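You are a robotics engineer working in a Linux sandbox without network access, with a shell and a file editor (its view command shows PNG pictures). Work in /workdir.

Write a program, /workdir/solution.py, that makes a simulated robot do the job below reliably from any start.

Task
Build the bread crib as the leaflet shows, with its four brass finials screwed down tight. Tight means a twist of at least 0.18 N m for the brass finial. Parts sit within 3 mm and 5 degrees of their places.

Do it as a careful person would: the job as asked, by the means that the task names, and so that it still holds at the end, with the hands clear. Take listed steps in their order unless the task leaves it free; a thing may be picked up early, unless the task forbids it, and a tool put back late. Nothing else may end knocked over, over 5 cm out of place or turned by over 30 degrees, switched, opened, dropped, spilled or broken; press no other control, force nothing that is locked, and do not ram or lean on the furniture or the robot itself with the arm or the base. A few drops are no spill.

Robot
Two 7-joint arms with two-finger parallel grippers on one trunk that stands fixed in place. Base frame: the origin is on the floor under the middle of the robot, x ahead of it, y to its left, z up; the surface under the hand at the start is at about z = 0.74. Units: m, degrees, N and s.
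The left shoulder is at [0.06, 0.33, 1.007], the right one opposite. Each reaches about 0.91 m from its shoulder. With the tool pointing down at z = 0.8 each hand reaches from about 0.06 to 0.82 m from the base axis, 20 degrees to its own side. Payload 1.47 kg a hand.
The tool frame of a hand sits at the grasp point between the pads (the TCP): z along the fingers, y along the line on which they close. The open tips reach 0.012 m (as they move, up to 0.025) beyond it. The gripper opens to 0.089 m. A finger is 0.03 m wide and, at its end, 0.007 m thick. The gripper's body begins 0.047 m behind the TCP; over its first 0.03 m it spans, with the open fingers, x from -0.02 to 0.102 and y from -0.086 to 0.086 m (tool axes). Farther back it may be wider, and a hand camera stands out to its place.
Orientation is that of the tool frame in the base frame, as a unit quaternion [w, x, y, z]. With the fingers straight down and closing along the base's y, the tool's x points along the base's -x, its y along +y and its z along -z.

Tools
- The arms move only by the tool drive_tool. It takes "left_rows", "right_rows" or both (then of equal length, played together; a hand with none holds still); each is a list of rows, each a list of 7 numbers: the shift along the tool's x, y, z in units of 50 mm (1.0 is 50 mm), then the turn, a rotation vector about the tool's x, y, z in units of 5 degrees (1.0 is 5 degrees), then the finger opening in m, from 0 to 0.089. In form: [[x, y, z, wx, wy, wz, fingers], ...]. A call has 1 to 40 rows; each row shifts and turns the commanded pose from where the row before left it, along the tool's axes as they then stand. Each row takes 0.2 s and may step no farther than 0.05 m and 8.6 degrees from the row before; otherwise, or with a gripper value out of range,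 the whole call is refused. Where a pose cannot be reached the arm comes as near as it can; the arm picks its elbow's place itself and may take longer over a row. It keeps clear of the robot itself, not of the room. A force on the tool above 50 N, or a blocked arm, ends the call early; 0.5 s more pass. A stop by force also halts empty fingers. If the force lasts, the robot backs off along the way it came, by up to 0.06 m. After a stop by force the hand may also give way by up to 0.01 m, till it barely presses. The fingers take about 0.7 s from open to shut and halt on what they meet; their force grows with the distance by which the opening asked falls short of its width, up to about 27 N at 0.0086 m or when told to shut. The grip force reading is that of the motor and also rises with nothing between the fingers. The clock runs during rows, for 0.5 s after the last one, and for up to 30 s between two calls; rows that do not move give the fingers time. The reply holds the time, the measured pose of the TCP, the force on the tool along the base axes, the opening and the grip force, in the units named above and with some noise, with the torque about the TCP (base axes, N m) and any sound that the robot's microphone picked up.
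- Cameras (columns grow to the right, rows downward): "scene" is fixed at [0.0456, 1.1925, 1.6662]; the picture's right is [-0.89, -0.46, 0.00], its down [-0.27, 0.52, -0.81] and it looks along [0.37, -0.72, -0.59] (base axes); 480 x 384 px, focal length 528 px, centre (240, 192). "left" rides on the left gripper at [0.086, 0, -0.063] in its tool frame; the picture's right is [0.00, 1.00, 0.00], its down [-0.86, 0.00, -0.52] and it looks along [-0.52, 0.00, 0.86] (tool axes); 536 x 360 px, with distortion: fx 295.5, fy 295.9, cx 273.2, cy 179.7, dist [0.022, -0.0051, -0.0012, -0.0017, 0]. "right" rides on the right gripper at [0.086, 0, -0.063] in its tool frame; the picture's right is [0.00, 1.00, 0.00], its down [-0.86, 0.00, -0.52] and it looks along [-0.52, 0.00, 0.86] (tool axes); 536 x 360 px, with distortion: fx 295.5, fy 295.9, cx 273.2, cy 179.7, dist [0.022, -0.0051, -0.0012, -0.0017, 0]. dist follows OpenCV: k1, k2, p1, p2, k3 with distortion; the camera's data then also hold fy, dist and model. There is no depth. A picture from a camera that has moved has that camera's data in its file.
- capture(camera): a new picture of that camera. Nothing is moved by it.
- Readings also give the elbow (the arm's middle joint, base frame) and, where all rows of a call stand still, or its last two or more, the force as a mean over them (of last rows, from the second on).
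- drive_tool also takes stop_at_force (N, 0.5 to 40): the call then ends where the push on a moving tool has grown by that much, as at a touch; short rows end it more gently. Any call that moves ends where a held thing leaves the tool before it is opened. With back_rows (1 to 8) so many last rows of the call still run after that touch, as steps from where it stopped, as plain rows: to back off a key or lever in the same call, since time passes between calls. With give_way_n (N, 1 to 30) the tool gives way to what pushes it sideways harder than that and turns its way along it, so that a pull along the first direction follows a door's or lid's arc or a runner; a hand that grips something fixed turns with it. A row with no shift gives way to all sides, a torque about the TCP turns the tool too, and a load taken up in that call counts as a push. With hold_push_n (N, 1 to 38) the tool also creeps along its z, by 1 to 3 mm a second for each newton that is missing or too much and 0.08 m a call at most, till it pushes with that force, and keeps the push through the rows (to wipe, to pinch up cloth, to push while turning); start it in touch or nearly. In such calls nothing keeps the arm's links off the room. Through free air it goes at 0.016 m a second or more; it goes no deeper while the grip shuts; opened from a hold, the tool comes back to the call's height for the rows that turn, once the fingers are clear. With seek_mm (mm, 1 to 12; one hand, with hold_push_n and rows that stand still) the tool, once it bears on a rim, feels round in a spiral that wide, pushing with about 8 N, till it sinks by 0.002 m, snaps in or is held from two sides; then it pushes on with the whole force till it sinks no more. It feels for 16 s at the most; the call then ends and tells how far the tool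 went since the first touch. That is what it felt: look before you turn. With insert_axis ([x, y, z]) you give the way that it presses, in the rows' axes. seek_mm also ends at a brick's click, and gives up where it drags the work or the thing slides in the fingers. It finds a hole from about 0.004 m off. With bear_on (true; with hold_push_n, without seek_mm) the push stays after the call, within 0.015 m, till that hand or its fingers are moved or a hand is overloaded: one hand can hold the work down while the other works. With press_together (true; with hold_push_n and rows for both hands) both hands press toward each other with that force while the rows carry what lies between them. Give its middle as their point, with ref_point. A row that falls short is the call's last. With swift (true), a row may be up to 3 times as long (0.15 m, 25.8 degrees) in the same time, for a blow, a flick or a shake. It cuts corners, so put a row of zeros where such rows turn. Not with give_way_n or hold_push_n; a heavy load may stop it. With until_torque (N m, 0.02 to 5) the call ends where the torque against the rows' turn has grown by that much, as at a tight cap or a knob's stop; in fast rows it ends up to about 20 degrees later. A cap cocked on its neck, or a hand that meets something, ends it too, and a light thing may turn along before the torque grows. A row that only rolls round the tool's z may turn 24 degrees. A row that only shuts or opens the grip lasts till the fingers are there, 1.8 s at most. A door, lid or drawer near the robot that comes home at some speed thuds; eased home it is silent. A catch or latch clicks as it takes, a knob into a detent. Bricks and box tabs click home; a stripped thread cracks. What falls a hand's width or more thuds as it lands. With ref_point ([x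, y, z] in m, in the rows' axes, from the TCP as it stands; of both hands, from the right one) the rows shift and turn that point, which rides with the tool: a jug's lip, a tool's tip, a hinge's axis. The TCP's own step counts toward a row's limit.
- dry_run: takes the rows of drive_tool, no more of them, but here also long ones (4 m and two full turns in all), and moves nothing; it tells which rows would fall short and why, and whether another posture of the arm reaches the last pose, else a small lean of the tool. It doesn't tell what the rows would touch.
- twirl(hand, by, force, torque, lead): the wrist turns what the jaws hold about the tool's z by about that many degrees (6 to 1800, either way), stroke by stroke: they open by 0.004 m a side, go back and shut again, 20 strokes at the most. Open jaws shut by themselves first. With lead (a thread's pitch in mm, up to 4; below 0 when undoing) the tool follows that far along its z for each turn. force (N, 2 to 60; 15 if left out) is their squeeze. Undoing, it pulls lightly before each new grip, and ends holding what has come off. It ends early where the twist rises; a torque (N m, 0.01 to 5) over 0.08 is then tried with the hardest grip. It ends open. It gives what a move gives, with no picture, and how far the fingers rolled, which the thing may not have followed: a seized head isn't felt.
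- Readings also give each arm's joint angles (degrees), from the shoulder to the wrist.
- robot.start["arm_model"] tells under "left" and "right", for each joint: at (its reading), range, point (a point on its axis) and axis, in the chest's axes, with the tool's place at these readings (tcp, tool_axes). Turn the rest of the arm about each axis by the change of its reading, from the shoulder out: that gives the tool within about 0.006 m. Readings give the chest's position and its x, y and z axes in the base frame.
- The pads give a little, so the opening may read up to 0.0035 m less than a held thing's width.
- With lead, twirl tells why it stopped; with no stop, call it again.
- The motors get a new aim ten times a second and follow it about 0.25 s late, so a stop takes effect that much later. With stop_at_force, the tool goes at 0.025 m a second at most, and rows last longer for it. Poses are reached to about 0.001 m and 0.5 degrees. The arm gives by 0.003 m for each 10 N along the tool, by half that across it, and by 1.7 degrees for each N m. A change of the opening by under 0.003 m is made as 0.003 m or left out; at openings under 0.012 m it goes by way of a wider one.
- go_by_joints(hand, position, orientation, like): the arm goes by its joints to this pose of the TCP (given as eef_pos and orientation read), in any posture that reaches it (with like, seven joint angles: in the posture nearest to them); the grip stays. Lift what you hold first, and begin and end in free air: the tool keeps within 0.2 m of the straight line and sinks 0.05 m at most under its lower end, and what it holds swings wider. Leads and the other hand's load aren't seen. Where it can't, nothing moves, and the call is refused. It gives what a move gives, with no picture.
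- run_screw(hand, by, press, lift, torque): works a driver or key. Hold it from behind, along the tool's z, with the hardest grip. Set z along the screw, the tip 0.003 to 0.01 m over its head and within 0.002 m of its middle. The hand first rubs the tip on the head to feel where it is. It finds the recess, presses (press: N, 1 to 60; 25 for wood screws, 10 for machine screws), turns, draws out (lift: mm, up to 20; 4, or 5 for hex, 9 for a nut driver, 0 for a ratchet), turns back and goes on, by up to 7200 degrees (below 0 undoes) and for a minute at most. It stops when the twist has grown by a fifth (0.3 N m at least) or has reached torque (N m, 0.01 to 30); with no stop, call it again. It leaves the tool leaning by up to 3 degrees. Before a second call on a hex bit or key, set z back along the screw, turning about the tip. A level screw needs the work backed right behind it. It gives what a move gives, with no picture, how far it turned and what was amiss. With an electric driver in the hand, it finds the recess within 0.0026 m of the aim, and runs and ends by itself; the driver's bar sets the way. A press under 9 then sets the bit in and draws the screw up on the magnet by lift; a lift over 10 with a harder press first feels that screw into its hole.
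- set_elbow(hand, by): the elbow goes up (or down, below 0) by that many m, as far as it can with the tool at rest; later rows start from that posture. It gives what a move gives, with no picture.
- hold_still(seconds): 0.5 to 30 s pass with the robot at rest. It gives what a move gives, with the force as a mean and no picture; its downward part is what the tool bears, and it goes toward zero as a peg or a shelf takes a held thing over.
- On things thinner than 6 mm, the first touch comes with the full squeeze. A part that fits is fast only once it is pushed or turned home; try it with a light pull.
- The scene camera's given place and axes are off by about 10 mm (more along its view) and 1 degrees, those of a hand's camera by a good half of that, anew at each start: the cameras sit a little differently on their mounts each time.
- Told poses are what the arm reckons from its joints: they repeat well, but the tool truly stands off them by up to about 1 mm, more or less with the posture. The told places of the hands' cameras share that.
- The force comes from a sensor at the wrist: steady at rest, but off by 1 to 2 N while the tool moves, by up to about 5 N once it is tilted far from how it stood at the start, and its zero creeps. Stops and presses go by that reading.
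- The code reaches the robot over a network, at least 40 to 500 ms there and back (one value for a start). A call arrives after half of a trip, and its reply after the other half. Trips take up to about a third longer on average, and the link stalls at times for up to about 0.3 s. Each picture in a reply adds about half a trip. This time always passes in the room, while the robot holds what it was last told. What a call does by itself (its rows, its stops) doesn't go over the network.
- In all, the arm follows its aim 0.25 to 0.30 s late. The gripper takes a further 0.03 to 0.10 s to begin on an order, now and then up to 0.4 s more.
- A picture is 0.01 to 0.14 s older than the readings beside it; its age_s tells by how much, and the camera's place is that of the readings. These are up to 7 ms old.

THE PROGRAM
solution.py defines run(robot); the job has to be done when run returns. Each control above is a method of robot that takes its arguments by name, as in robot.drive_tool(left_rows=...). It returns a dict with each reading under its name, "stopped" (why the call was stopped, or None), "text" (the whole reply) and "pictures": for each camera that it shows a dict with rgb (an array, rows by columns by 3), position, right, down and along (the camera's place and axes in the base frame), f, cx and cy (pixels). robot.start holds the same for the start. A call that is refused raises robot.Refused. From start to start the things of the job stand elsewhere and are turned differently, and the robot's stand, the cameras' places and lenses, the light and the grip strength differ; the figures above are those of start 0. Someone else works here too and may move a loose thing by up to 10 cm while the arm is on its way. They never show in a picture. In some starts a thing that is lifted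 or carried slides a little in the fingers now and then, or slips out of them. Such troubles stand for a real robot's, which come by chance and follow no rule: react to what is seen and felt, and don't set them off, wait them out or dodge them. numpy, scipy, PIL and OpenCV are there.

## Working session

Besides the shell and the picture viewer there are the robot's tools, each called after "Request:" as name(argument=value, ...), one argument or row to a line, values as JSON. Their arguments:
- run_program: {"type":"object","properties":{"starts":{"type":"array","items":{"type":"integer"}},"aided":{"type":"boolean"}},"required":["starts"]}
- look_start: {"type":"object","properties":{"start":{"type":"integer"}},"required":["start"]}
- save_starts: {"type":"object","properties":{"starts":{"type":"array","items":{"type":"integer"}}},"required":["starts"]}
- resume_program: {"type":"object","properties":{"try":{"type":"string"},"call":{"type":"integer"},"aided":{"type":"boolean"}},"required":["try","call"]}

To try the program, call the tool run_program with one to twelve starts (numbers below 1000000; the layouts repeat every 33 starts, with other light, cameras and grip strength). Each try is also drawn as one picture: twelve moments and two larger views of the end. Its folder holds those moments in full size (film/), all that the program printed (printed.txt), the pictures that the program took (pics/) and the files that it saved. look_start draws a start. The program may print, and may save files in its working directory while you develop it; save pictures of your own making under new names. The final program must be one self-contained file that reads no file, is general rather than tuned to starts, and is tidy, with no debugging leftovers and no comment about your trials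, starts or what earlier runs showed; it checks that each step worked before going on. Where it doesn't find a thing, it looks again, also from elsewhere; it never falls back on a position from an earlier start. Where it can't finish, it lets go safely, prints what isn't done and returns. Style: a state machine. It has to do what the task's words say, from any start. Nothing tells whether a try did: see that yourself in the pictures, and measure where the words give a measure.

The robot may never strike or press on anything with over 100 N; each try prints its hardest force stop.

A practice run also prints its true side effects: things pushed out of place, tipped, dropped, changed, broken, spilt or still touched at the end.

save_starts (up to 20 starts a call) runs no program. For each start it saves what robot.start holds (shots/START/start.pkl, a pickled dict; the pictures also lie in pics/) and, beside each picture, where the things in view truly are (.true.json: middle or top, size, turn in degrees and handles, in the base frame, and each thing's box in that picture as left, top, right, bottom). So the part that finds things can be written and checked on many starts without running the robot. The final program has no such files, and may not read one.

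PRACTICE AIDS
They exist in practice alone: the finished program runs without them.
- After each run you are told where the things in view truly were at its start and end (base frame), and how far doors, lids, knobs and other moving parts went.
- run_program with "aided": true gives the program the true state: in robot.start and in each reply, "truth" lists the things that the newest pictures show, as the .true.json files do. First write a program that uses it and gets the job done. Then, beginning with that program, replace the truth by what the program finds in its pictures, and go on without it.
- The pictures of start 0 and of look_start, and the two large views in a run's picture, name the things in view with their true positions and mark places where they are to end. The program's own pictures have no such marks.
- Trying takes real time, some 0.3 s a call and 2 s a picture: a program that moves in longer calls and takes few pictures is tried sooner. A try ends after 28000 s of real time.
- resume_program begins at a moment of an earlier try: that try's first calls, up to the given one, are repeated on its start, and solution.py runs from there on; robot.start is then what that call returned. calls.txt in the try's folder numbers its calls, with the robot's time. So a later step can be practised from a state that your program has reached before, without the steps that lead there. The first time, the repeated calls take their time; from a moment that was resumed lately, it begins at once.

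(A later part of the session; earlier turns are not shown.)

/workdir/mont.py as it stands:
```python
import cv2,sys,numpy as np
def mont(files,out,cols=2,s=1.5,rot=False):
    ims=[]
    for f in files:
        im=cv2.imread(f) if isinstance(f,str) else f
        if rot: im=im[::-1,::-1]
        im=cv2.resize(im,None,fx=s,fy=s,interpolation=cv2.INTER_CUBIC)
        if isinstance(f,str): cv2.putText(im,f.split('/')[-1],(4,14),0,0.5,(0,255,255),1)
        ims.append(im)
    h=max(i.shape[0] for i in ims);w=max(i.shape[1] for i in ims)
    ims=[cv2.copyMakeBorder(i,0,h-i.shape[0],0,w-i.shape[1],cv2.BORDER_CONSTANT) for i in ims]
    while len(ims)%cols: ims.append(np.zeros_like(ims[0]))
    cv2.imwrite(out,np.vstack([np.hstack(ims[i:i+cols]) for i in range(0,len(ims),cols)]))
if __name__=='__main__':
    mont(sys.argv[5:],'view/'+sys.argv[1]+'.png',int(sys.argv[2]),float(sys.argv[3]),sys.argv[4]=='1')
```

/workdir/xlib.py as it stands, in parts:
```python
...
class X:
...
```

Request:
run_program(
  starts=[0],
)

```text
start 0: the program ran to its end; ended at 140 s after 81 calls; force stops 0; side effects: none; picture: runs/004_start0/film.png
truly, at the start (base frame, m): crib base middle [0.442, 0.164, 0.807], turned -179.0 degrees; ash spindle middle [0.564, 0.499, 0.804], turned -90.0 degrees; ash spindle middle [0.564, 0.453, 0.804], turned -90.0 degrees; ash spindle middle [0.564, 0.407, 0.804], turned -90.0 degrees; ash spindle middle [0.564, 0.361, 0.804], turned -90.0 degrees; ash spindle middle [0.616, 0.499, 0.804], turned -90.0 degrees; ash spindle middle [0.616, 0.453, 0.804], turned -90.0 degrees; ash spindle middle [0.616, 0.407, 0.804], turned -90.0 degrees; ash spindle middle [0.616, 0.361, 0.804], turned -90.0 degrees; turned post middle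 [0.587, -0.206, 0.782], turned -158.0 degrees; turned post middle [0.632, -0.002, 0.782], turned 61.0 degrees; turned post middle [0.549, -0.358, 0.782], turned -52.0 degrees; turned post middle [0.622, 0.143, 0.782], turned 107.0 degrees; long rail middle [0.753, 0.54, 0.748], turned 109.0 degrees; short rail middle [0.783, 0.153, 0.748], turned 86.0 degrees; long rail middle [0.709, 0.187, 0.748], turned -85.0 degrees
truly, at the end (base frame, m): crib base middle [0.442, 0.164, 0.807], turned -179.0 degrees; ash spindle middle [0.564, 0.499, 0.804], turned -90.0 degrees; ash spindle middle [0.564, 0.453, 0.804], turned -90.0 degrees; ash spindle middle [0.564, 0.407, 0.804], turned -90.0 degrees; ash spindle middle [0.564, 0.361, 0.804], turned -90.0 degrees; ash spindle middle [0.616, 0.499, 0.804], turned -90.0 degrees; ash spindle middle [0.616, 0.453, 0.804], turned -90.0 degrees; ash spindle middle [0.616, 0.407, 0.804], turned -90.0 degrees; ash spindle middle [0.616, 0.361, 0.804], turned -90.0 degrees; turned post middle [0.587, -0.206, 0.782], turned -158.0 degrees; turned post middle [0.632, -0.002, 0.782], turned 61.0 degrees; turned post middle [0.622, 0.143, 0.782], turned 107.0 degrees; long rail middle [0.753, 0.54, 0.748], turned 109.0 degrees; short rail middle [0.783, 0.153, 0.748], turned 86.0 degrees; long rail middle [0.709, 0.187, 0.748], turned -85.0 degrees; short rail middle [0.721, -0.179, 0.748], turned 67.0 degrees
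3 -0.11 -0.09] F [0.1, -0.1, -0.3] T [0.02, 0.01, 0.0] w 0.0887 0.1 q [-22.0, 17.6, 5.4, 89.2, -1.7, 73.2, -166.4] None
go left t 100.8 p [0.6922 0.1661 0.9094] err mm [ 0.4  0.3 -0.2] deg [-0.23  0.1   0.04] F [0.0, 0.0, -0.1] T [-0.01, -0.01, 0.01] w 0.0887 0.1 q [3.7, 41.0, 16.9, 69.5, -11.4, 71.1, -154.6] None
go left t 105.7 p [0.2994 0.4491 1.0502] err mm [-0.6 -0.9  0.2] deg [ 0.   -0.11  0.  ] F [0.2, -0.1, 0.0] T [0.0, 0.03, 0.0] w 0.0887 0.0 q [26.0, -54.2, -32.5, 137.1, -25.9, 92.1, -175.5] None
go right t 108.6 p [ 0.45   -0.2507  0.9996] err mm [ 0.  -0.7 -0.4] deg [0.11 0.   0.  ] F [0.0, -0.4, -0.4] T [0.06, 0.01, 0.01] w 0.0887 0.1 q [72.2, -26.3, -52.1, 126.1, -21.5, 71.9, -150.0] None
go right t 111.2 p [ 0.5799 -0.2063  0.8907] err mm [-0.  -0.3 -0.4] deg [-0.46  0.11 -0.11] F [0.5, -0.6, -0.1] T [0.1, 0.08, 0.01] w 0.0887 0.3 q [44.0, 19.8, -33.8, 108.3, 12.8, 55.9, -175.3] None
go right t 114.7 p [ 0.5835 -0.1997  0.8911] err mm [0.  0.2 0. ] deg [ 0.2  -0.11  0.1 ] F [0.1, -0.6, -0.6] T [0.1, 0.02, 0.01] w 0.0887 0.1 q [51.3, 22.6, -42.0, 107.1, 18.1, 56.8, -118.6] None
go right t 118.1 p [ 0.5908 -0.1995  0.8907] err mm [ 0.3  0.4 -0.4] deg [ 0.21 -0.14  0.  ] F [0.1, -0.4, -0.5] T [0.06, 0.02, 0.02] w 0.0887 0.0 q [57.7, 27.5, -50.8, 104.9, 24.9, 59.3, -63.0] None
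go right t 121.6 p [ 0.5942 -0.2068  0.8907] err mm [ 0.1 -0.8 -0.4] deg [-0.    0.23 -0.11] F [0.5, -0.1, -0.5] T [0.02, 0.08, 0.01] w 0.0887 0.1 q [64.3, 34.6, -61.8, 103.2, 34.0, 63.5, -9.4] None
go right t 124.3 p [ 0.5454 -0.2059  0.8524] err mm [-0.7  0.1  0.7] deg [ 0.  -0.1 -0. ] F [0.7, -0.7, -0.7] T [0.08, 0.03, 0.05] w 0.0887 0.0 q [86.7, 18.2, -62.4, 142.2, 48.1, 1.9, -18.2] None
go right t 129.3 p [ 0.4502 -0.1494  0.999 ] err mm [ 0.2  0.6 -1. ] deg [-0.49 -0.    0.16] F [0.0, -0.5, -0.8] T [0.08, 0.01, 0.0] w 0.0887 0.1 q [137.2, 19.2, -119.2, 120.3, 17.4, 70.4, -79.6] None
go right t 131.8 p [ 0.4207 -0.0515  0.8803] err mm [ 0.7  0.8 -0. ] deg [ 0.24 -0.08 -0.  ] F [0.6, -0.4, -0.2] T [0.06, 0.09, 0.01] w 0.0887 0.1 q [110.1, 13.0, -74.5, 127.5, 16.8, 49.9, -64.8] None
go right t 135.3 p [ 0.3962 -0.0658  0.8807] err mm [0.2 0.3 0.4] deg [ 0.06  0.22 -0.27] F [0.0, -0.3, -0.4] T [0.05, 0.01, 0.0] w 0.0887 0.1 q [112.3, -4.4, -73.7, 133.5, -5.4, 47.9, -107.4] None
go right t 138.8 p [ 0.6527 -0.1379  0.9023] err mm [0.2 0.5 1.3] deg [ 0.08 -0.14  0.2 ] F [0.5, 0.0, -0.1] T [0.01, 0.08, 0.01] w 0.0887 0.1 q [52.7, 43.9, -51.1, 80.5, 34.7, 71.7, -151.4] None
```

```bash
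cd /workdir; cut -c1-210 runs/004_start0/printed.txt | head -45; ls runs/004_start0 runs/004_start0/pics | tr '\n' ' '
```

```text
go right t 3.5 p [ 0.3002 -0.4497  1.0502] err mm [0.2 0.3 0.2] deg [0.11 0.   0.  ] F [0.2, 0.2, 0.0] T [-0.04, 0.04, 0.01] w 0.0887 0.1 q [43.5, -64.4, -38.8, 135.3, -35.0, 100.8, -163.1] None
go left t 5.3 p [0.44   0.1638 0.9994] err mm [ 0.  -0.2 -0.6] deg [0.11 0.11 0.  ] F [0.1, 0.0, -0.1] T [-0.01, 0.0, 0.0] w 0.0887 0.0 q [38.6, -11.8, -13.8, 123.7, -3.0, 67.9, -153.8] None
hold left t 6.6 p [0.44   0.1641 0.9998] err mm [ 0.   0.1 -0.2] deg [0.   0.11 0.  ] F [-0.1, 0.2, 0.1] T [-0.03, -0.02, 0.0] w 0.0887 0.0 q [38.5, -12.0, -13.8, 123.8, -3.0, 67.9, -153.9] None
hold left t 9.3 p [0.44   0.1641 0.9998] err mm [ 0.   0.1 -0.2] deg [0.   0.11 0.  ] F [0.0, 0.1, 0.1] T [-0.02, 0.0, 0.0] w 0.0887 0.0 q [38.5, -12.0, -13.8, 123.8, -3.0, 67.9, -153.9] None
go left t 10.6 p [0.44   0.1641 0.9998] err mm [ 0.   0.1 -0.2] deg [0.   0.11 0.  ] F [0.1, 0.0, 0.1] T [-0.01, 0.02, 0.0] w 0.0887 0.0 q [38.5, -12.0, -13.8, 123.8, -3.0, 67.9, -153.9] None
hold left t 11.8 p [0.44   0.1641 0.9998] err mm [ 0.   0.1 -0.2] deg [0.   0.11 0.  ] F [0.0, -0.1, 0.2] T [0.0, -0.01, 0.0] w 0.0887 0.1 q [38.5, -12.0, -13.8, 123.8, -3.0, 67.9, -153.9] None
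go left t 12.9 p [0.4406 0.1634 0.9998] err mm [ 0.3 -0.4 -0.2] deg [0.   0.11 0.  ] F [0.1, 0.0, 0.0] T [0.0, 0.02, 0.0] w 0.0887 0.0 q [38.6, -11.8, -13.8, 123.7, -3.0, 67.9, -153.8] None
go left t 14.1 p [0.4403 0.1631 1.0009] err mm [-0.3 -0.5  0.9] deg [ 0.23 -0.46  0.  ] F [-0.1, 0.2, 0.0] T [-0.04, -0.02, 0.0] w 0.0887 0.0 q [38.6, -12.1, -13.6, 123.9, -3.5, 67.7, -153.4] None
go left t 15.2 p [0.4409 0.1646 0.9993] err mm [ 0.   1.2 -0.7] deg [0.   0.11 0.11] F [0.0, 0.0, 0.0] T [-0.01, 0.0, 0.0] w 0.0887 0.0 q [38.5, -11.8, -13.9, 123.7, -3.0, 67.8, -153.9] None
go left t 16.4 p [0.441  0.1616 1.0008] err mm [-0.2 -1.6  0.8] deg [0.   0.11 0.  ] F [-0.1, 0.0, 0.1] T [0.0, 0.0, 0.0] w 0.0887 0.0 q [38.6, -11.6, -13.7, 123.4, -2.9, 68.0, -153.7] None
rel left t 17.3 p [0.4409 0.1617 1.0007] err mm [-0.3 -1.5  0.7] deg [0.   0.11 0.  ] F [-0.1, 0.0, 0.1] T [-0.01, -0.01, 0.0] w 0.0887 0.0 q [38.6, -11.6, -13.7, 123.4, -2.9, 68.0, -153.7] None
rel left t 18.2 p [0.4405 0.1632 1.0005] err mm [-0.7  0.   0.5] deg [0.   0.11 0.  ] F [-0.2, 0.1, 0.1] T [-0.01, -0.02, 0.0] w 0.0887 0.0 q [38.6, -11.8, -13.8, 123.6, -3.0, 68.0, -153.8] None
rel left t 19.2 p [0.4406 0.1631 1.0006] err mm [-0.6 -0.1  0.6] deg [0.   0.11 0.  ] F [0.0, 0.1, 0.0] T [-0.01, 0.01, 0.0] w 0.0887 0.1 q [38.6, -11.8, -13.7, 123.5, -3.0, 68.0, -153.8] None
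zero left t 20.1 p [0.4406 0.1631 1.0006] err mm [-0.6 -0.1  0.6] deg [0.   0.11 0.  ] F [0.0, 0.0, 0.2] T [-0.01, 0.0, 0.0] w 0.0887 0.0 q [38.6, -11.8, -13.7, 123.5, -3.0, 68.0, -153.8] None
zero left t 21.1 p [0.4406 0.1631 1.0006] err mm [-0.6 -0.1  0.6] deg [0.   0.11 0.  ] F [-0.1, 0.0, 0.1] T [0.0, -0.01, 0.0] w 0.0887 0.1 q [38.6, -11.8, -13.7, 123.5, -3.0, 68.0, -153.8] None
zero left t 22.0 p [0.4406 0.1631 1.0006] err mm [-0.6 -0.1  0.6] deg [0.   0.11 0.  ] F [-0.1, 0.1, 0.2] T [-0.02, -0.01, 0.0] w 0.0887 0.0 q [38.6, -11.8, -13.7, 123.5, -3.0, 68.0, -153.8] None
go left t 24.4 p [0.4094 0.1518 0.9629] err mm [-0.3 -0.4  0. ] deg [-0.06 -0.35 -0.23] F [0.0, 0.3, 0.2] T [-0.03, 0.0, 0.01] w 0.0887 0.1 q [37.4, -9.2, -13.5, 126.4, 5.0, 69.6, -138.1] None
go left t 27.2 p [0.4251 0.1339 0.9622] err mm [ 0.3 -0.3 -0.7] deg [-0.15  0.37 -0.15] F [-0.4, -0.1, 0.0] T [0.02, -0.05, 0.01] w 0.0887 0.0 q [34.5, -9.3, -10.8, 127.8, 9.5, 62.9, -100.7] None
go left t 30.1 p [0.4476 0.1301 0.9635] err mm [-0.4 -0.   0.6] deg [-0.1   0.06  0.09] F [-0.8, 0.3, -0.2] T [-0.04, -0.11, 0.03] w 0.0887 0.1 q [30.7, -10.2, -6.8, 130.2, 8.8, 54.5, -60.7] None
go left t 33.0 p [0.4687 0.1424 0.9628] err mm [ 0.4  0.5 -0.1] deg [ 0.07 -0.03  0.23] F [-0.5, 0.1, -0.4] T [-0.02, -0.09, 0.01] w 0.0887 0.0 q [25.5, -10.1, -1.9, 131.3, 3.1, 49.1, -17.9] None
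go left t 35.8 p [0.4761 0.1636 0.9626] err mm [-0.3 -0.4 -0.3] deg [-0.12  0.02  0.1 ] F [-0.2, 0.1, -0.3] T [-0.02, -0.04, -0.01] w 0.0887 0.1 q [19.9, -10.1, 3.3, 131.2, -4.3, 49.7, 25.9] None
go left t 38.7 p [0.468  0.1863 0.9626] err mm [-0.3  0.2 -0.3] deg [ 0.13 -0.57 -0.2 ] F [0.5, -0.3, -0.1] T [0.04, 0.07, 0.01] w 0.0887 0.1 q [15.1, -10.3, 8.1, 130.3, -9.4, 55.3, 67.9] None
go left t 41.6 p [0.448  0.1973 0.9635] err mm [ 0.  -0.6  0.6] deg [0.11 0.19 0.25] F [0.7, 0.0, 0.1] T [-0.01, 0.1, 0.02] w 0.0887 0.0 q [11.7, -9.2, 11.5, 127.3, -8.8, 64.5, 107.2] None
go left t 44.4 p [0.4251 0.1939 0.9627] err mm [ 0.3  0.1 -0.2] deg [-0.12  0.41 -0.1 ] F [0.8, -0.1, 0.3] T [0.01, 0.12, 0.02] w 0.0887 0.1 q [9.1, -8.6, 13.9, 125.5, -3.9, 71.1, 144.0] None
go left t 47.7 p [0.4424 0.1243 0.9319] err mm [0.4 1.  0.2] deg [-0.1  -0.43  0.05] F [1.7, -0.6, 1.0] T [-0.01, 0.22, 0.12] w 0.0887 0.0 q [19.1, 11.0, 23.0, 111.1, -27.0, 81.9, 142.1] None
go left t 50.6 p [0.4414 0.285  0.9614] err mm [-0.6 -0.4 -0.1] deg [-0.07  0.18  0.15] F [-0.3, 0.1, -0.3] T [-0.02, -0.05, 0.01] w 0.0887 0.1 q [7.0, -16.2, -5.2, 135.1, 9.8, 61.2, 87.4] None
go left t 56.0 p [0.4008 0.1641 0.9314] err mm [-0.5  0.1 -0.3] deg [0.22 0.04 0.06] F [-0.5, -0.1, -0.3] T [0.01, -0.08, -0.01] w 0.0887 0.1 q [21.0, -31.4, 9.4, 161.9, -26.1, 24.2, 51.8] None
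go left t 58.9 p [0.5641 0.1641 0.9612] err mm [ 0.7  0.1 -0.3] deg [ 0.08  0.1  -0.35] F [0.4, 0.1, 0.3] T [-0.02, 0.05, 0.01] w 0.0887 0.0 q [23.4, 20.0, -7.7, 90.6, 5.3, 79.3, 14.2] None
go left t 64.4 p [0.442  0.2034 0.9317] err mm [ 0.  -1.3 -0. ] deg [-0.33 -0.11  0.2 ] F [-1.4, 0.2, -0.2] T [-0.03, -0.18, 0.12] w 0.0887 0.1 q [28.7, -13.0, -23.9, 140.2, 33.0, 53.3, -105.1] None
go left t 67.3 p [0.4419 0.0427 0.9606] err mm [-0.1  0.1 -0.9] deg [-0.01 -0.26  0.14] F [0.6, 0.0, 0.1] T [-0.01, 0.1, 0.02] w 0.0887 0.1 q [37.9, 6.7, 2.8, 109.1, -8.6, 70.8, -45.8] None
go left t 70.4 p [0.4418 0.2403 0.9128] err mm [-0.2 -0.4  1.1] deg [ 0.18 -0.24 -0.27] F [-1.4, 0.3, -0.4] T [-0.07, -0.18, 0.12] w 0.0887 0.0 q [28.0, -11.4, -28.7, 140.9, 32.1, 53.8, -110.9] None
go left t 73.2 p [0.6009 0.3003 0.999 ] err mm [ 0.9  0.3 -1. ] deg [-0.16  0.32  0.32] F [0.0, 0.0, 0.0] T [0.0, 0.0, 0.0] w 0.0887 0.0 q [26.2, 14.4, -26.3, 95.2, 6.7, 72.2, -91.2] None
go left t 75.4 p [0.5906 0.4027 0.9453] err mm [ 0.6  0.4 -0. ] deg [ 0.24 -0.08 -0.16] F [0.2, -0.1, 0.1] T [0.01, 0.02, 0.0] w 0.0887 0.1 q [18.1, 15.1, -28.7, 103.7, 7.8, 63.0, -103.5] None
go left t 78.0 p [0.5896 0.4705 0.9218] err mm [-0.4 -0.3  0.1] deg [0.16 0.02 0.08] F [-1.4, 0.2, -0.3] T [-0.04, -0.19, 0.13] w 0.0887 0.0 q [-5.5, 29.9, -26.8, 88.8, 39.3, 84.5, -132.2] None
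go left t 83.3 p [0.6184 0.43   0.9452] err mm [ 0.7  0.  -0.1] deg [ 0.    0.34 -0.23] F [0.2, 0.0, -0.2] T [0.0, 0.03, 0.0] w 0.0887 0.1 q [25.5, 25.6, -43.4, 94.3, 18.6, 67.9, -22.5] None
go left t 89.2 p [0.5996 0.501  1.0003] err mm [-0.4  1.   0.3] deg [-0.33 -0.09  0.27] F [0.1, -0.1, -0.1] T [0.01, 0.0, 0.0] w 0.0887 0.0 q [0.9, 19.0, -22.5, 88.6, 7.8, 73.9, -172.4] None
go left t 91.7 p [0.7199 0.5197 0.8919] err mm [-0.1 -1.3 -0.5] deg [ 0.22  0.06 -0.2 ] F [0.0, 0.0, -0.1] T [-0.01, -0.01, 0.01] w 0.0887 0.0 q [-6.2, 51.8, -19.4, 54.4, 15.4, 75.9, -172.6] None
go left t 94.0 p [0.738  0.5351 0.8314] err mm [0.3 0.4 0.5] deg [-0.16 -0.04  0.06] F [0.1, -0.2, -0.2] T [0.02, -0.01, 0.0] w 0.0887 0.0 q [-20.2, 48.6, 5.2, 71.0, -5.2, 50.6, -175.0] None
go left t 97.0 p [0.5991 0.4996 0.9995] err mm [-0.9 -0.4 -0.5] deg [ 0.03 -0.11 -0.09] F [0.1, -0.1, -0.3] T [0.02, 0.01, 0.0] w 0.0887 0.1 q [-22.0, 17.6, 5.4, 89.2, -1.7, 73.2, -166.4] None
go left t 100.8 p [0.6922 0.1661 0.9094] err mm [ 0.4  0.3 -0.2] deg [-0.23  0.1   0.04] F [0.0, 0.0, -0.1] T [-0.01, -0.01, 0.01] w 0.0887 0.1 q [3.7, 41.0, 16.9, 69.5, -11.4, 71.1, -154.6] None
go left t 105.7 p [0.2994 0.4491 1.0502] err mm [-0.6 -0.9  0.2] deg [ 0.   -0.11  0.  ] F [0.2, -0.1, 0.0] T [0.0, 0.03, 0.0] w 0.0887 0.0 q [26.0, -54.2, -32.5, 137.1, -25.9, 92.1, -175.5] None
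go right t 108.6 p [ 0.45   -0.2507  0.9996] err mm [ 0.  -0.7 -0.4] deg [0.11 0.   0.  ] F [0.0, -0.4, -0.4] T [0.06, 0.01, 0.01] w 0.0887 0.1 q [72.2, -26.3, -52.1, 126.1, -21.5, 71.9, -150.0] None
go right t 111.2 p [ 0.5799 -0.2063  0.8907] err mm [-0.  -0.3 -0.4] deg [-0.46  0.11 -0.11] F [0.5, -0.6, -0.1] T [0.1, 0.08, 0.01] w 0.0887 0.3 q [44.0, 19.8, -33.8, 108.3, 12.8, 55.9, -175.3] None
go right t 114.7 p [ 0.5835 -0.1997  0.8911] err mm [0.  0.2 0. ] deg [ 0.2  -0.11  0.1 ] F [0.1, -0.6, -0.6] T [0.1, 0.02, 0.01] w 0.0887 0.1 q [51.3, 22.6, -42.0, 107.1, 18.1, 56.8, -118.6] None
go right t 118.1 p [ 0.5908 -0.1995  0.8907] err mm [ 0.3  0.4 -0.4] deg [ 0.21 -0.14  0.  ] F [0.1, -0.4, -0.5] T [0.06, 0.02, 0.02] w 0.0887 0.0 q [57.7, 27.5, -50.8, 104.9, 24.9, 59.3, -63.0] None
runs/004_start0: calls.txt film film.png pics printed.txt shots.pkl solution.py  runs/004_start0/pics: 000_left.json 000_left.png 000_right.json 000_right.png 000_scene.json 000_scene.png 022_left.json 022_left.png 025_left.json 025_left.png 027_left.json 027_left.png 030_left.json 030_left.png 032_left.json 032_left.png 035_left.json 035_left.png 037_left.json 037_left.png 040_left.json 040_left.png 042_left.json 042_left.png 045_left.json 045_left.png 048_left.json 048_left.png 050_left.json 050_left.png 053_left.json 053_left.png 055_left.json 055_left.png 058_left.json 058_left.png 061_left.json 061_left.png 064_left.json 064_left.png 067_left.json 067_left.png 071_left.json 071_left.png 073_left.json 073_left.png 078_left.json 078_left.png 083_right.json 083_right.png 086_right.json 086_right.png 088_right.json 088_right.png 091_right.json 091_right.png 093_right.json 093_right.png 097_right.json 097_right.png 099_right.json 099_right.png 102_right.json 102_right.png 103_scene.json 103_scene.png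 
```

```bash
cd /workdir; P=runs/004_start0/pics; python3 mont.py a 3 1.2 0 $P/0{22,30,35,42,45,55,58,61,71}_left.png;  python3 mont.py b 3 1.2 0 $P/0{73,78}_left.png $P/{083,088,093,097,099,102}_right.png $P/064_left.png
```

```text
(no output)
```

View /workdir/view/a.png

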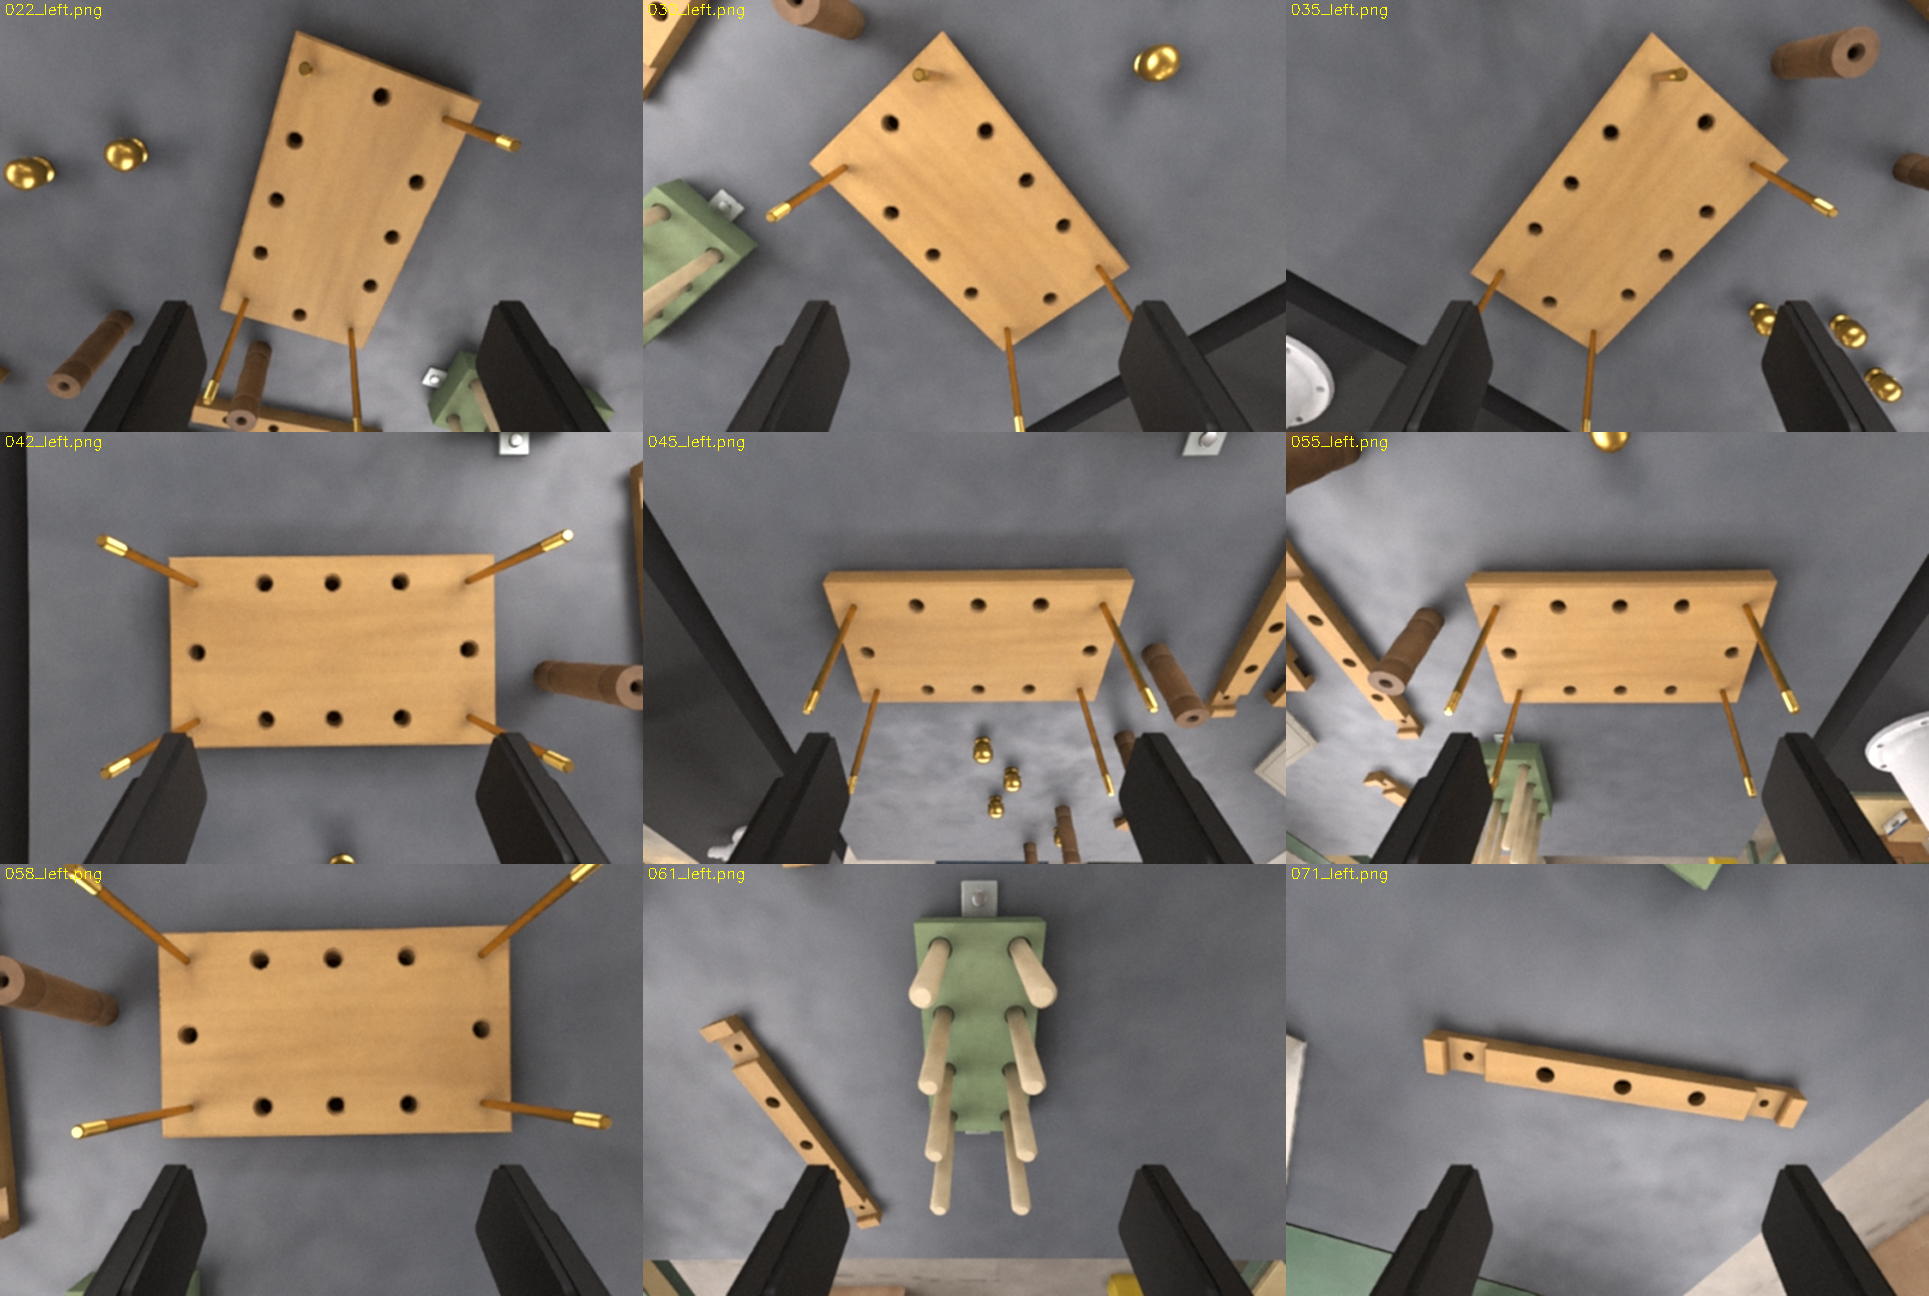

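View /workdir/view/b.png

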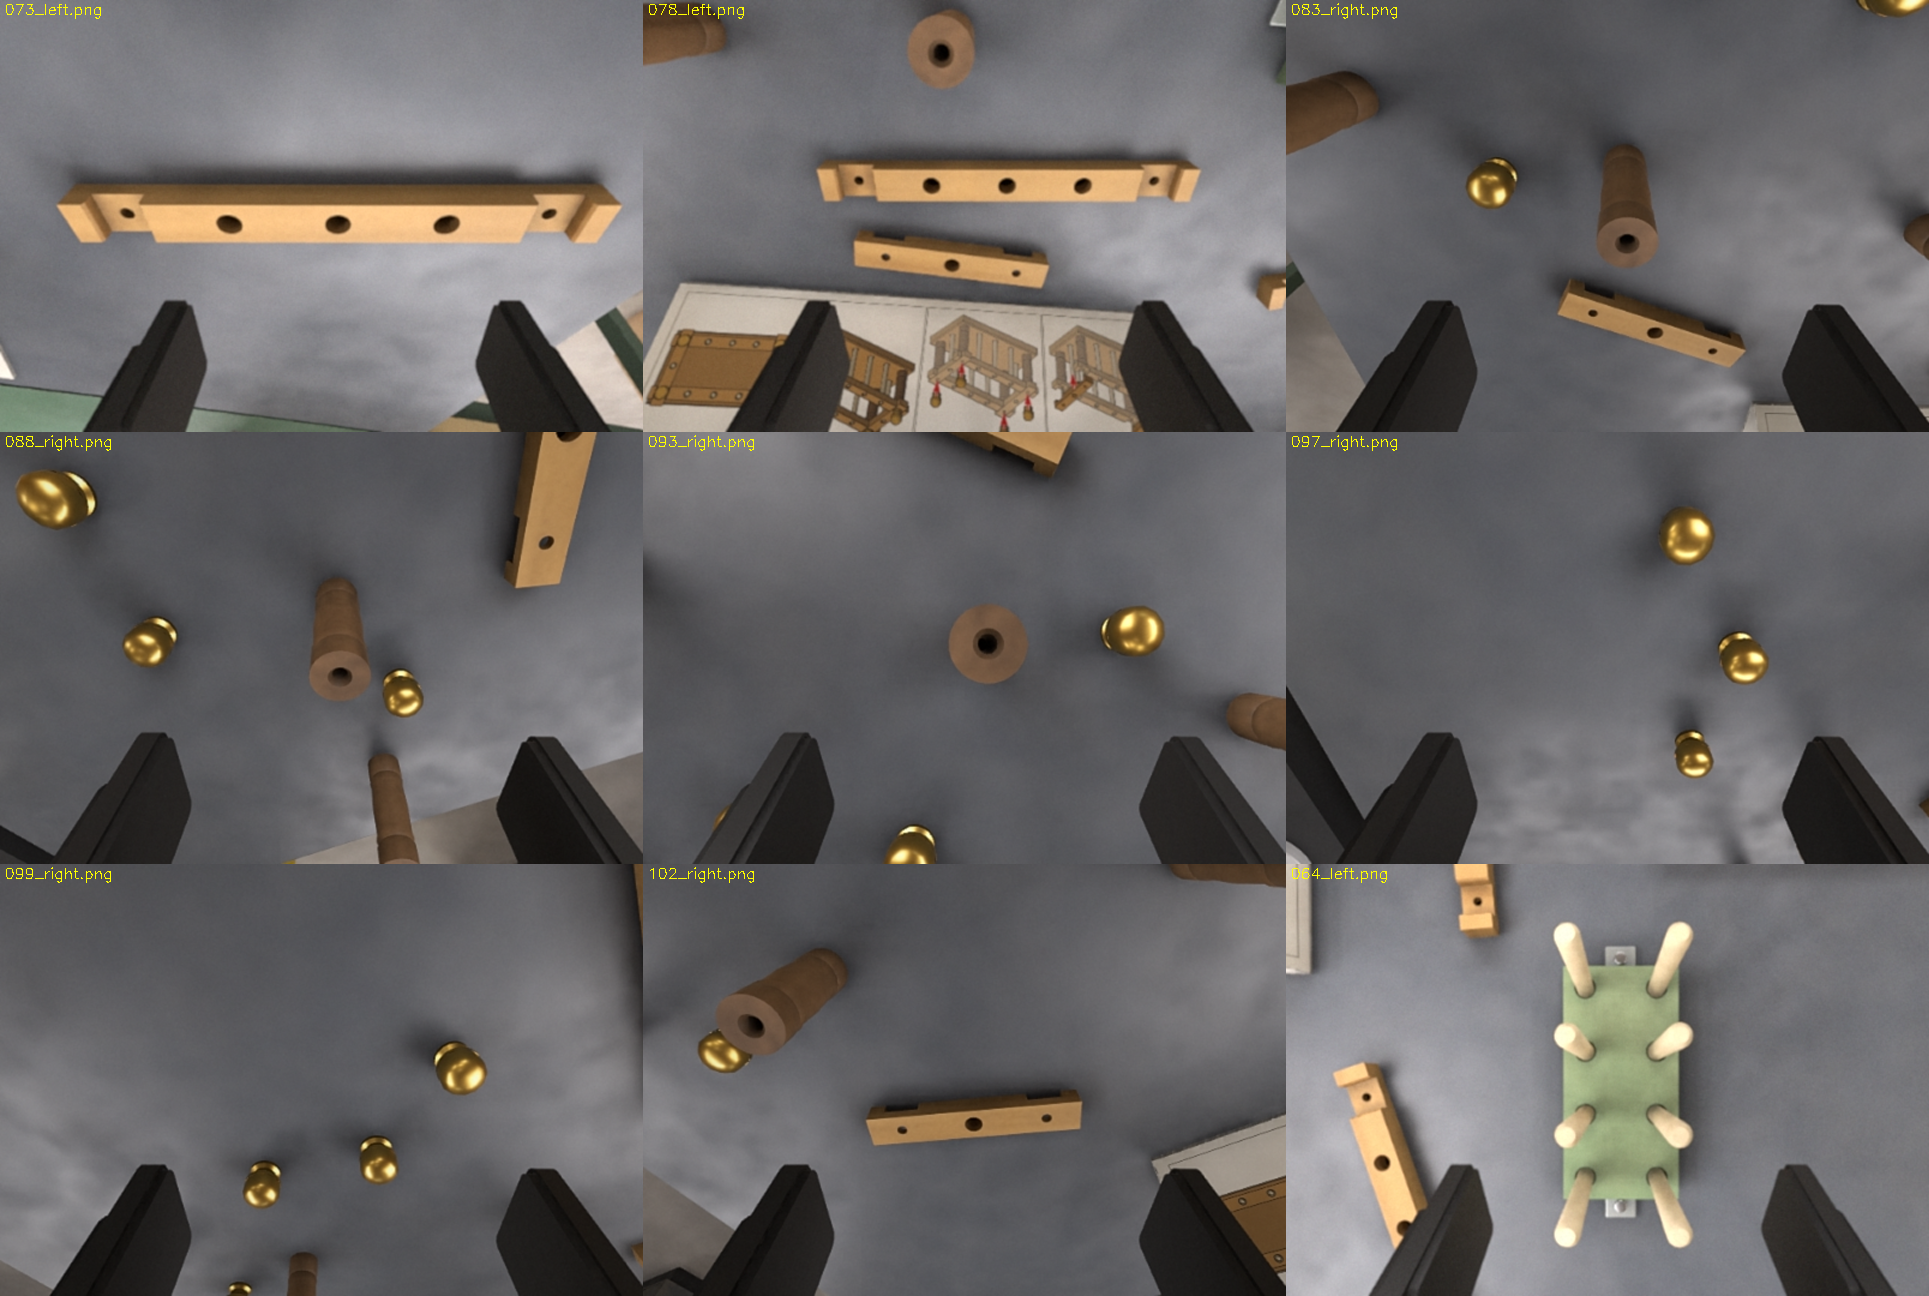

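```bash
cd /workdir; cat > vis0.py <<'E'
import numpy as np,cv2,pickle
from scipy.spatial.transform import Rotation as Rot
from scipy.optimize import least_squares
from scipy.ndimage import map_coordinates
np.set_printoptions(precision=3,suppress=True,linewidth=200)
def campose(pic,he=np.zeros(6)):
    R=np.array([pic['right'],pic['down'],pic['along']]).T
    u,_,vt=np.linalg.svd(R);R=u@vt
    return np.array(pic['position'])+R@he[:3],R@Rot.from_rotvec(he[3:]).as_matrix()
def proj(pic,P,he=np.zeros(6)):
    p,R=campose(pic,he);X=(np.asarray(P)-p)@R
    x,y=X[...,0]/X[...,2],X[...,1]/X[...,2]
    k1,k2,p1,p2,k3=pic['dist'];r2=x*x+y*y;k=1+k1*r2+k2*r2*r2
    return np.stack([pic['f']*(x*k+2*p1*x*y+p2*(r2+2*x*x))+pic['cx'],pic['fy']*(y*k+p1*(r2+2*y*y)+2*p2*x*y)+pic['cy']],-1)
def rect(pic,he,o,ex,ey,w,h,s):
    a,b=np.meshgrid(np.arange(-w/2,w/2,s),np.arange(-h/2,h/2,s))
    uv=proj(pic,np.array(o)+a[...,None]*np.array(ex)+b[...,None]*np.array(ey),he).astype(np.float32)
    return cv2.remap(pic['rgb'],uv[...,0],uv[...,1],cv2.INTER_CUBIC)
E
cat > ba.py <<'E'
from vis0 import *
S=[s for s in pickle.load(open('runs/004_start0/shots.pkl','rb'))]
B=[s for s in S if s['tag'].startswith('base')]
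H=np.array([[-52,-52],[0,-52],[52,-52],[104,0],[52,52],[0,52],[-52,52],[-104,0]])*1e-3
def world(x,P):
    c,s=np.cos(x[3]),np.sin(x[3]);P=np.atleast_2d(P)
    return np.c_[x[0]+c*P[:,0]-s*P[:,1],x[1]+s*P[:,0]+c*P[:,1],np.full(len(P),x[2])]
x=np.r_[0.442,0.164,0.76,np.radians(1),np.zeros(6),1,1,0.0065]
obs=[]
for s in B:
    pic=s['pic'];g=cv2.GaussianBlur(pic['rgb'][...,0].astype(np.float32),(0,0),2.5)
    uv=proj(pic,world(x,H));o=[]
    for u,v in uv:
        u,v=int(u),int(v);w=g[v-12:v+13,u-12:u+13]-cv2.medianBlur(pic['rgb'][...,0],21)[v-12:v+13,u-12:u+13];j,i=np.unravel_index(w.argmin(),w.shape);o.append((u-12+i,v-12+j))
    obs.append(np.array(o,float))
r=least_squares(lambda y:np.concatenate([(proj(s['pic'],world(y,H),y[4:10])-o).ravel() for s,o in zip(B,obs)]),x[:10],loss='soft_l1')
x[:10]=r.x;print(x*1000,r.fun.std())
th=np.linspace(0,2*np.pi,24,endpoint=False)
C=np.c_[np.cos(th),np.sin(th)]
def pts(x): return world(x,((H*x[10:12])[:,None]+C*x[12]).reshape(-1,2))
for it in range(3):
    meas=[]
    for s in B:
        pic=s['pic'];g=pic['rgb'][...,0].astype(float)
        uv=proj(pic,pts(x),x[4:10]).reshape(8,24,2);t=np.roll(uv,-1,1)-np.roll(uv,1,1);n=np.stack([t[...,1],-t[...,0]],-1);n/=np.linalg.norm(n,axis=-1,keepdims=True)
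        n*=np.sign(((uv-uv.mean(1,keepdims=True))*n).sum(-1))[...,None]
        uv=uv.reshape(-1,2);n=n.reshape(-1,2);d=np.arange(-3,3.01,0.25)
        q=uv[:,None]+n[:,None]*d[:,None];v=map_coordinates(g,[q[...,1],q[...,0]],order=3)
        gr=v[:,4:]-v[:,:-4];k=gr.argmax(1).clip(1,gr.shape[1]-2);i=np.arange(len(k));a,b,c=gr[i,k-1],gr[i,k],gr[i,k+1]
        off=d[2:-2][k]+0.25*(0.5*(a-c)/(a-2*b+c-1e-9)).clip(-1,1)
        meas.append((uv+n*off[:,None],n))
    f=lambda y:np.concatenate([((proj(s['pic'],pts(y),y[4:10])-m)*n).sum(1) for s,(m,n) in zip(B,meas)])
    r=least_squares(f,x,loss='soft_l1',f_scale=0.3,x_scale='jac');x=r.x;print(x*1000,r.fun.std())
for s,(m,n) in zip(B,meas):
    r=least_squares(lambda y:((proj(s['pic'],pts(np.r_[y,x[4:]]),x[4:10])-m)*n).sum(1),x[:4],loss='soft_l1',f_scale=0.3,x_scale='jac')
    print(s['tag'],(r.x-x[:4])*1000,r.fun.std())
np.save('he_left.npy',x)
E
python3 ba.py
```

```text
[ 442.452  164.065  758.934   14.275   -2.806    3.431   -3.188   20.251   -5.212   -2.572 1000.    1000.       6.5  ] 0.5487490227956041
[ 442.558  164.028  762.218   12.553   -3.344   -1.799   -5.641    1.876   -3.444    0.198 1007.137 1008.537    6.016] 0.5650894517355265
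[ 442.659  164.062  762.427   12.316   -3.335   -2.003   -5.02     1.148   -3.408    0.577 1005.253 1006.524    6.118] 0.5765605039772488
[ 442.674  164.063  762.441   11.988   -3.323   -2.059   -4.928    0.985   -3.447    0.906 1005.085 1006.329    6.124] 0.5776185927259556
base [ 0.223 -0.081  0.219 -0.744] 0.541766401867855
base [ 0.044 -0.109  0.34   0.   ] 0.4825620867925675
base [-0.203  0.349 -0.232  0.905] 0.5033642610720439
base [-0.011  0.167 -0.382 -0.851] 0.49520717687563337
base [-0.254 -0.145 -0.532  0.013] 0.429234299392866
base [-0.099 -0.141 -0.71   0.199] 0.3829024366655841
base [-0.007 -0.05  -0.514  0.17 ] 0.5876444001327584
base [-0.204  0.226  0.419  0.069] 0.5756388598130273
basetop [-0.209  0.142  0.349 -1.014] 0.5762133354601632
baseobl [-0.024  0.2    0.49  -0.64 ] 0.5769358408738315
basetop [ 0.052 -0.152  0.157  1.393] 0.5652978798344083
baseobl [ 0.03  -0.26  -0.019  1.159] 0.4382140601137005
basetop [-0.003  0.097  0.462  0.444] 0.5174898218325712
baseobl [ 0.17  -0.314  0.108 -0.422] 0.49529659622189376
basetop [ 0.046  0.066  0.216 -0.243] 0.7490738647023086
```

```bash
cd /workdir; cat > t.py <<'E'
from vis0 import *
from mont import mont
S=pickle.load(open('runs/004_start0/shots.pkl','rb'))
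print([(i,s['tag']) for i,s in enumerate(S)])
def crop(i,u,v,w=30,k=8): return cv2.resize(S[i]['pic']['rgb'][v-w:v+w,u-w:u+w,::-1],None,fx=k*30/w,fy=k*30/w,interpolation=cv2.INTER_CUBIC)
mont([crop(14,217,80,15),crop(14,400,138,15),crop(9,228,145,15),crop(8,100,95,25),crop(14,490,213,25),crop(15,233,100,25),crop(19,110,178,30),crop(19,282,187,20),crop(25,287,177,40),crop(21,172,152,30),crop(27,133,265,25),crop(20,248,42,35)],'view/a.png',4,0.9)
E
python3 t.py
```

```text
[(0, 'base'), (1, 'base'), (2, 'base'), (3, 'base'), (4, 'base'), (5, 'base'), (6, 'base'), (7, 'base'), (8, 'basetop'), (9, 'baseobl'), (10, 'basetop'), (11, 'baseobl'), (12, 'basetop'), (13, 'baseobl'), (14, 'basetop'), (15, 'rack'), (16, 'rack'), (17, 'rack'), (18, 'rail'), (19, 'rail'), (20, 'rails'), (21, 'post'), (22, 'post'), (23, 'post'), (24, 'post'), (25, 'post'), (26, 'fin'), (27, 'fin'), (28, 'short')]
```

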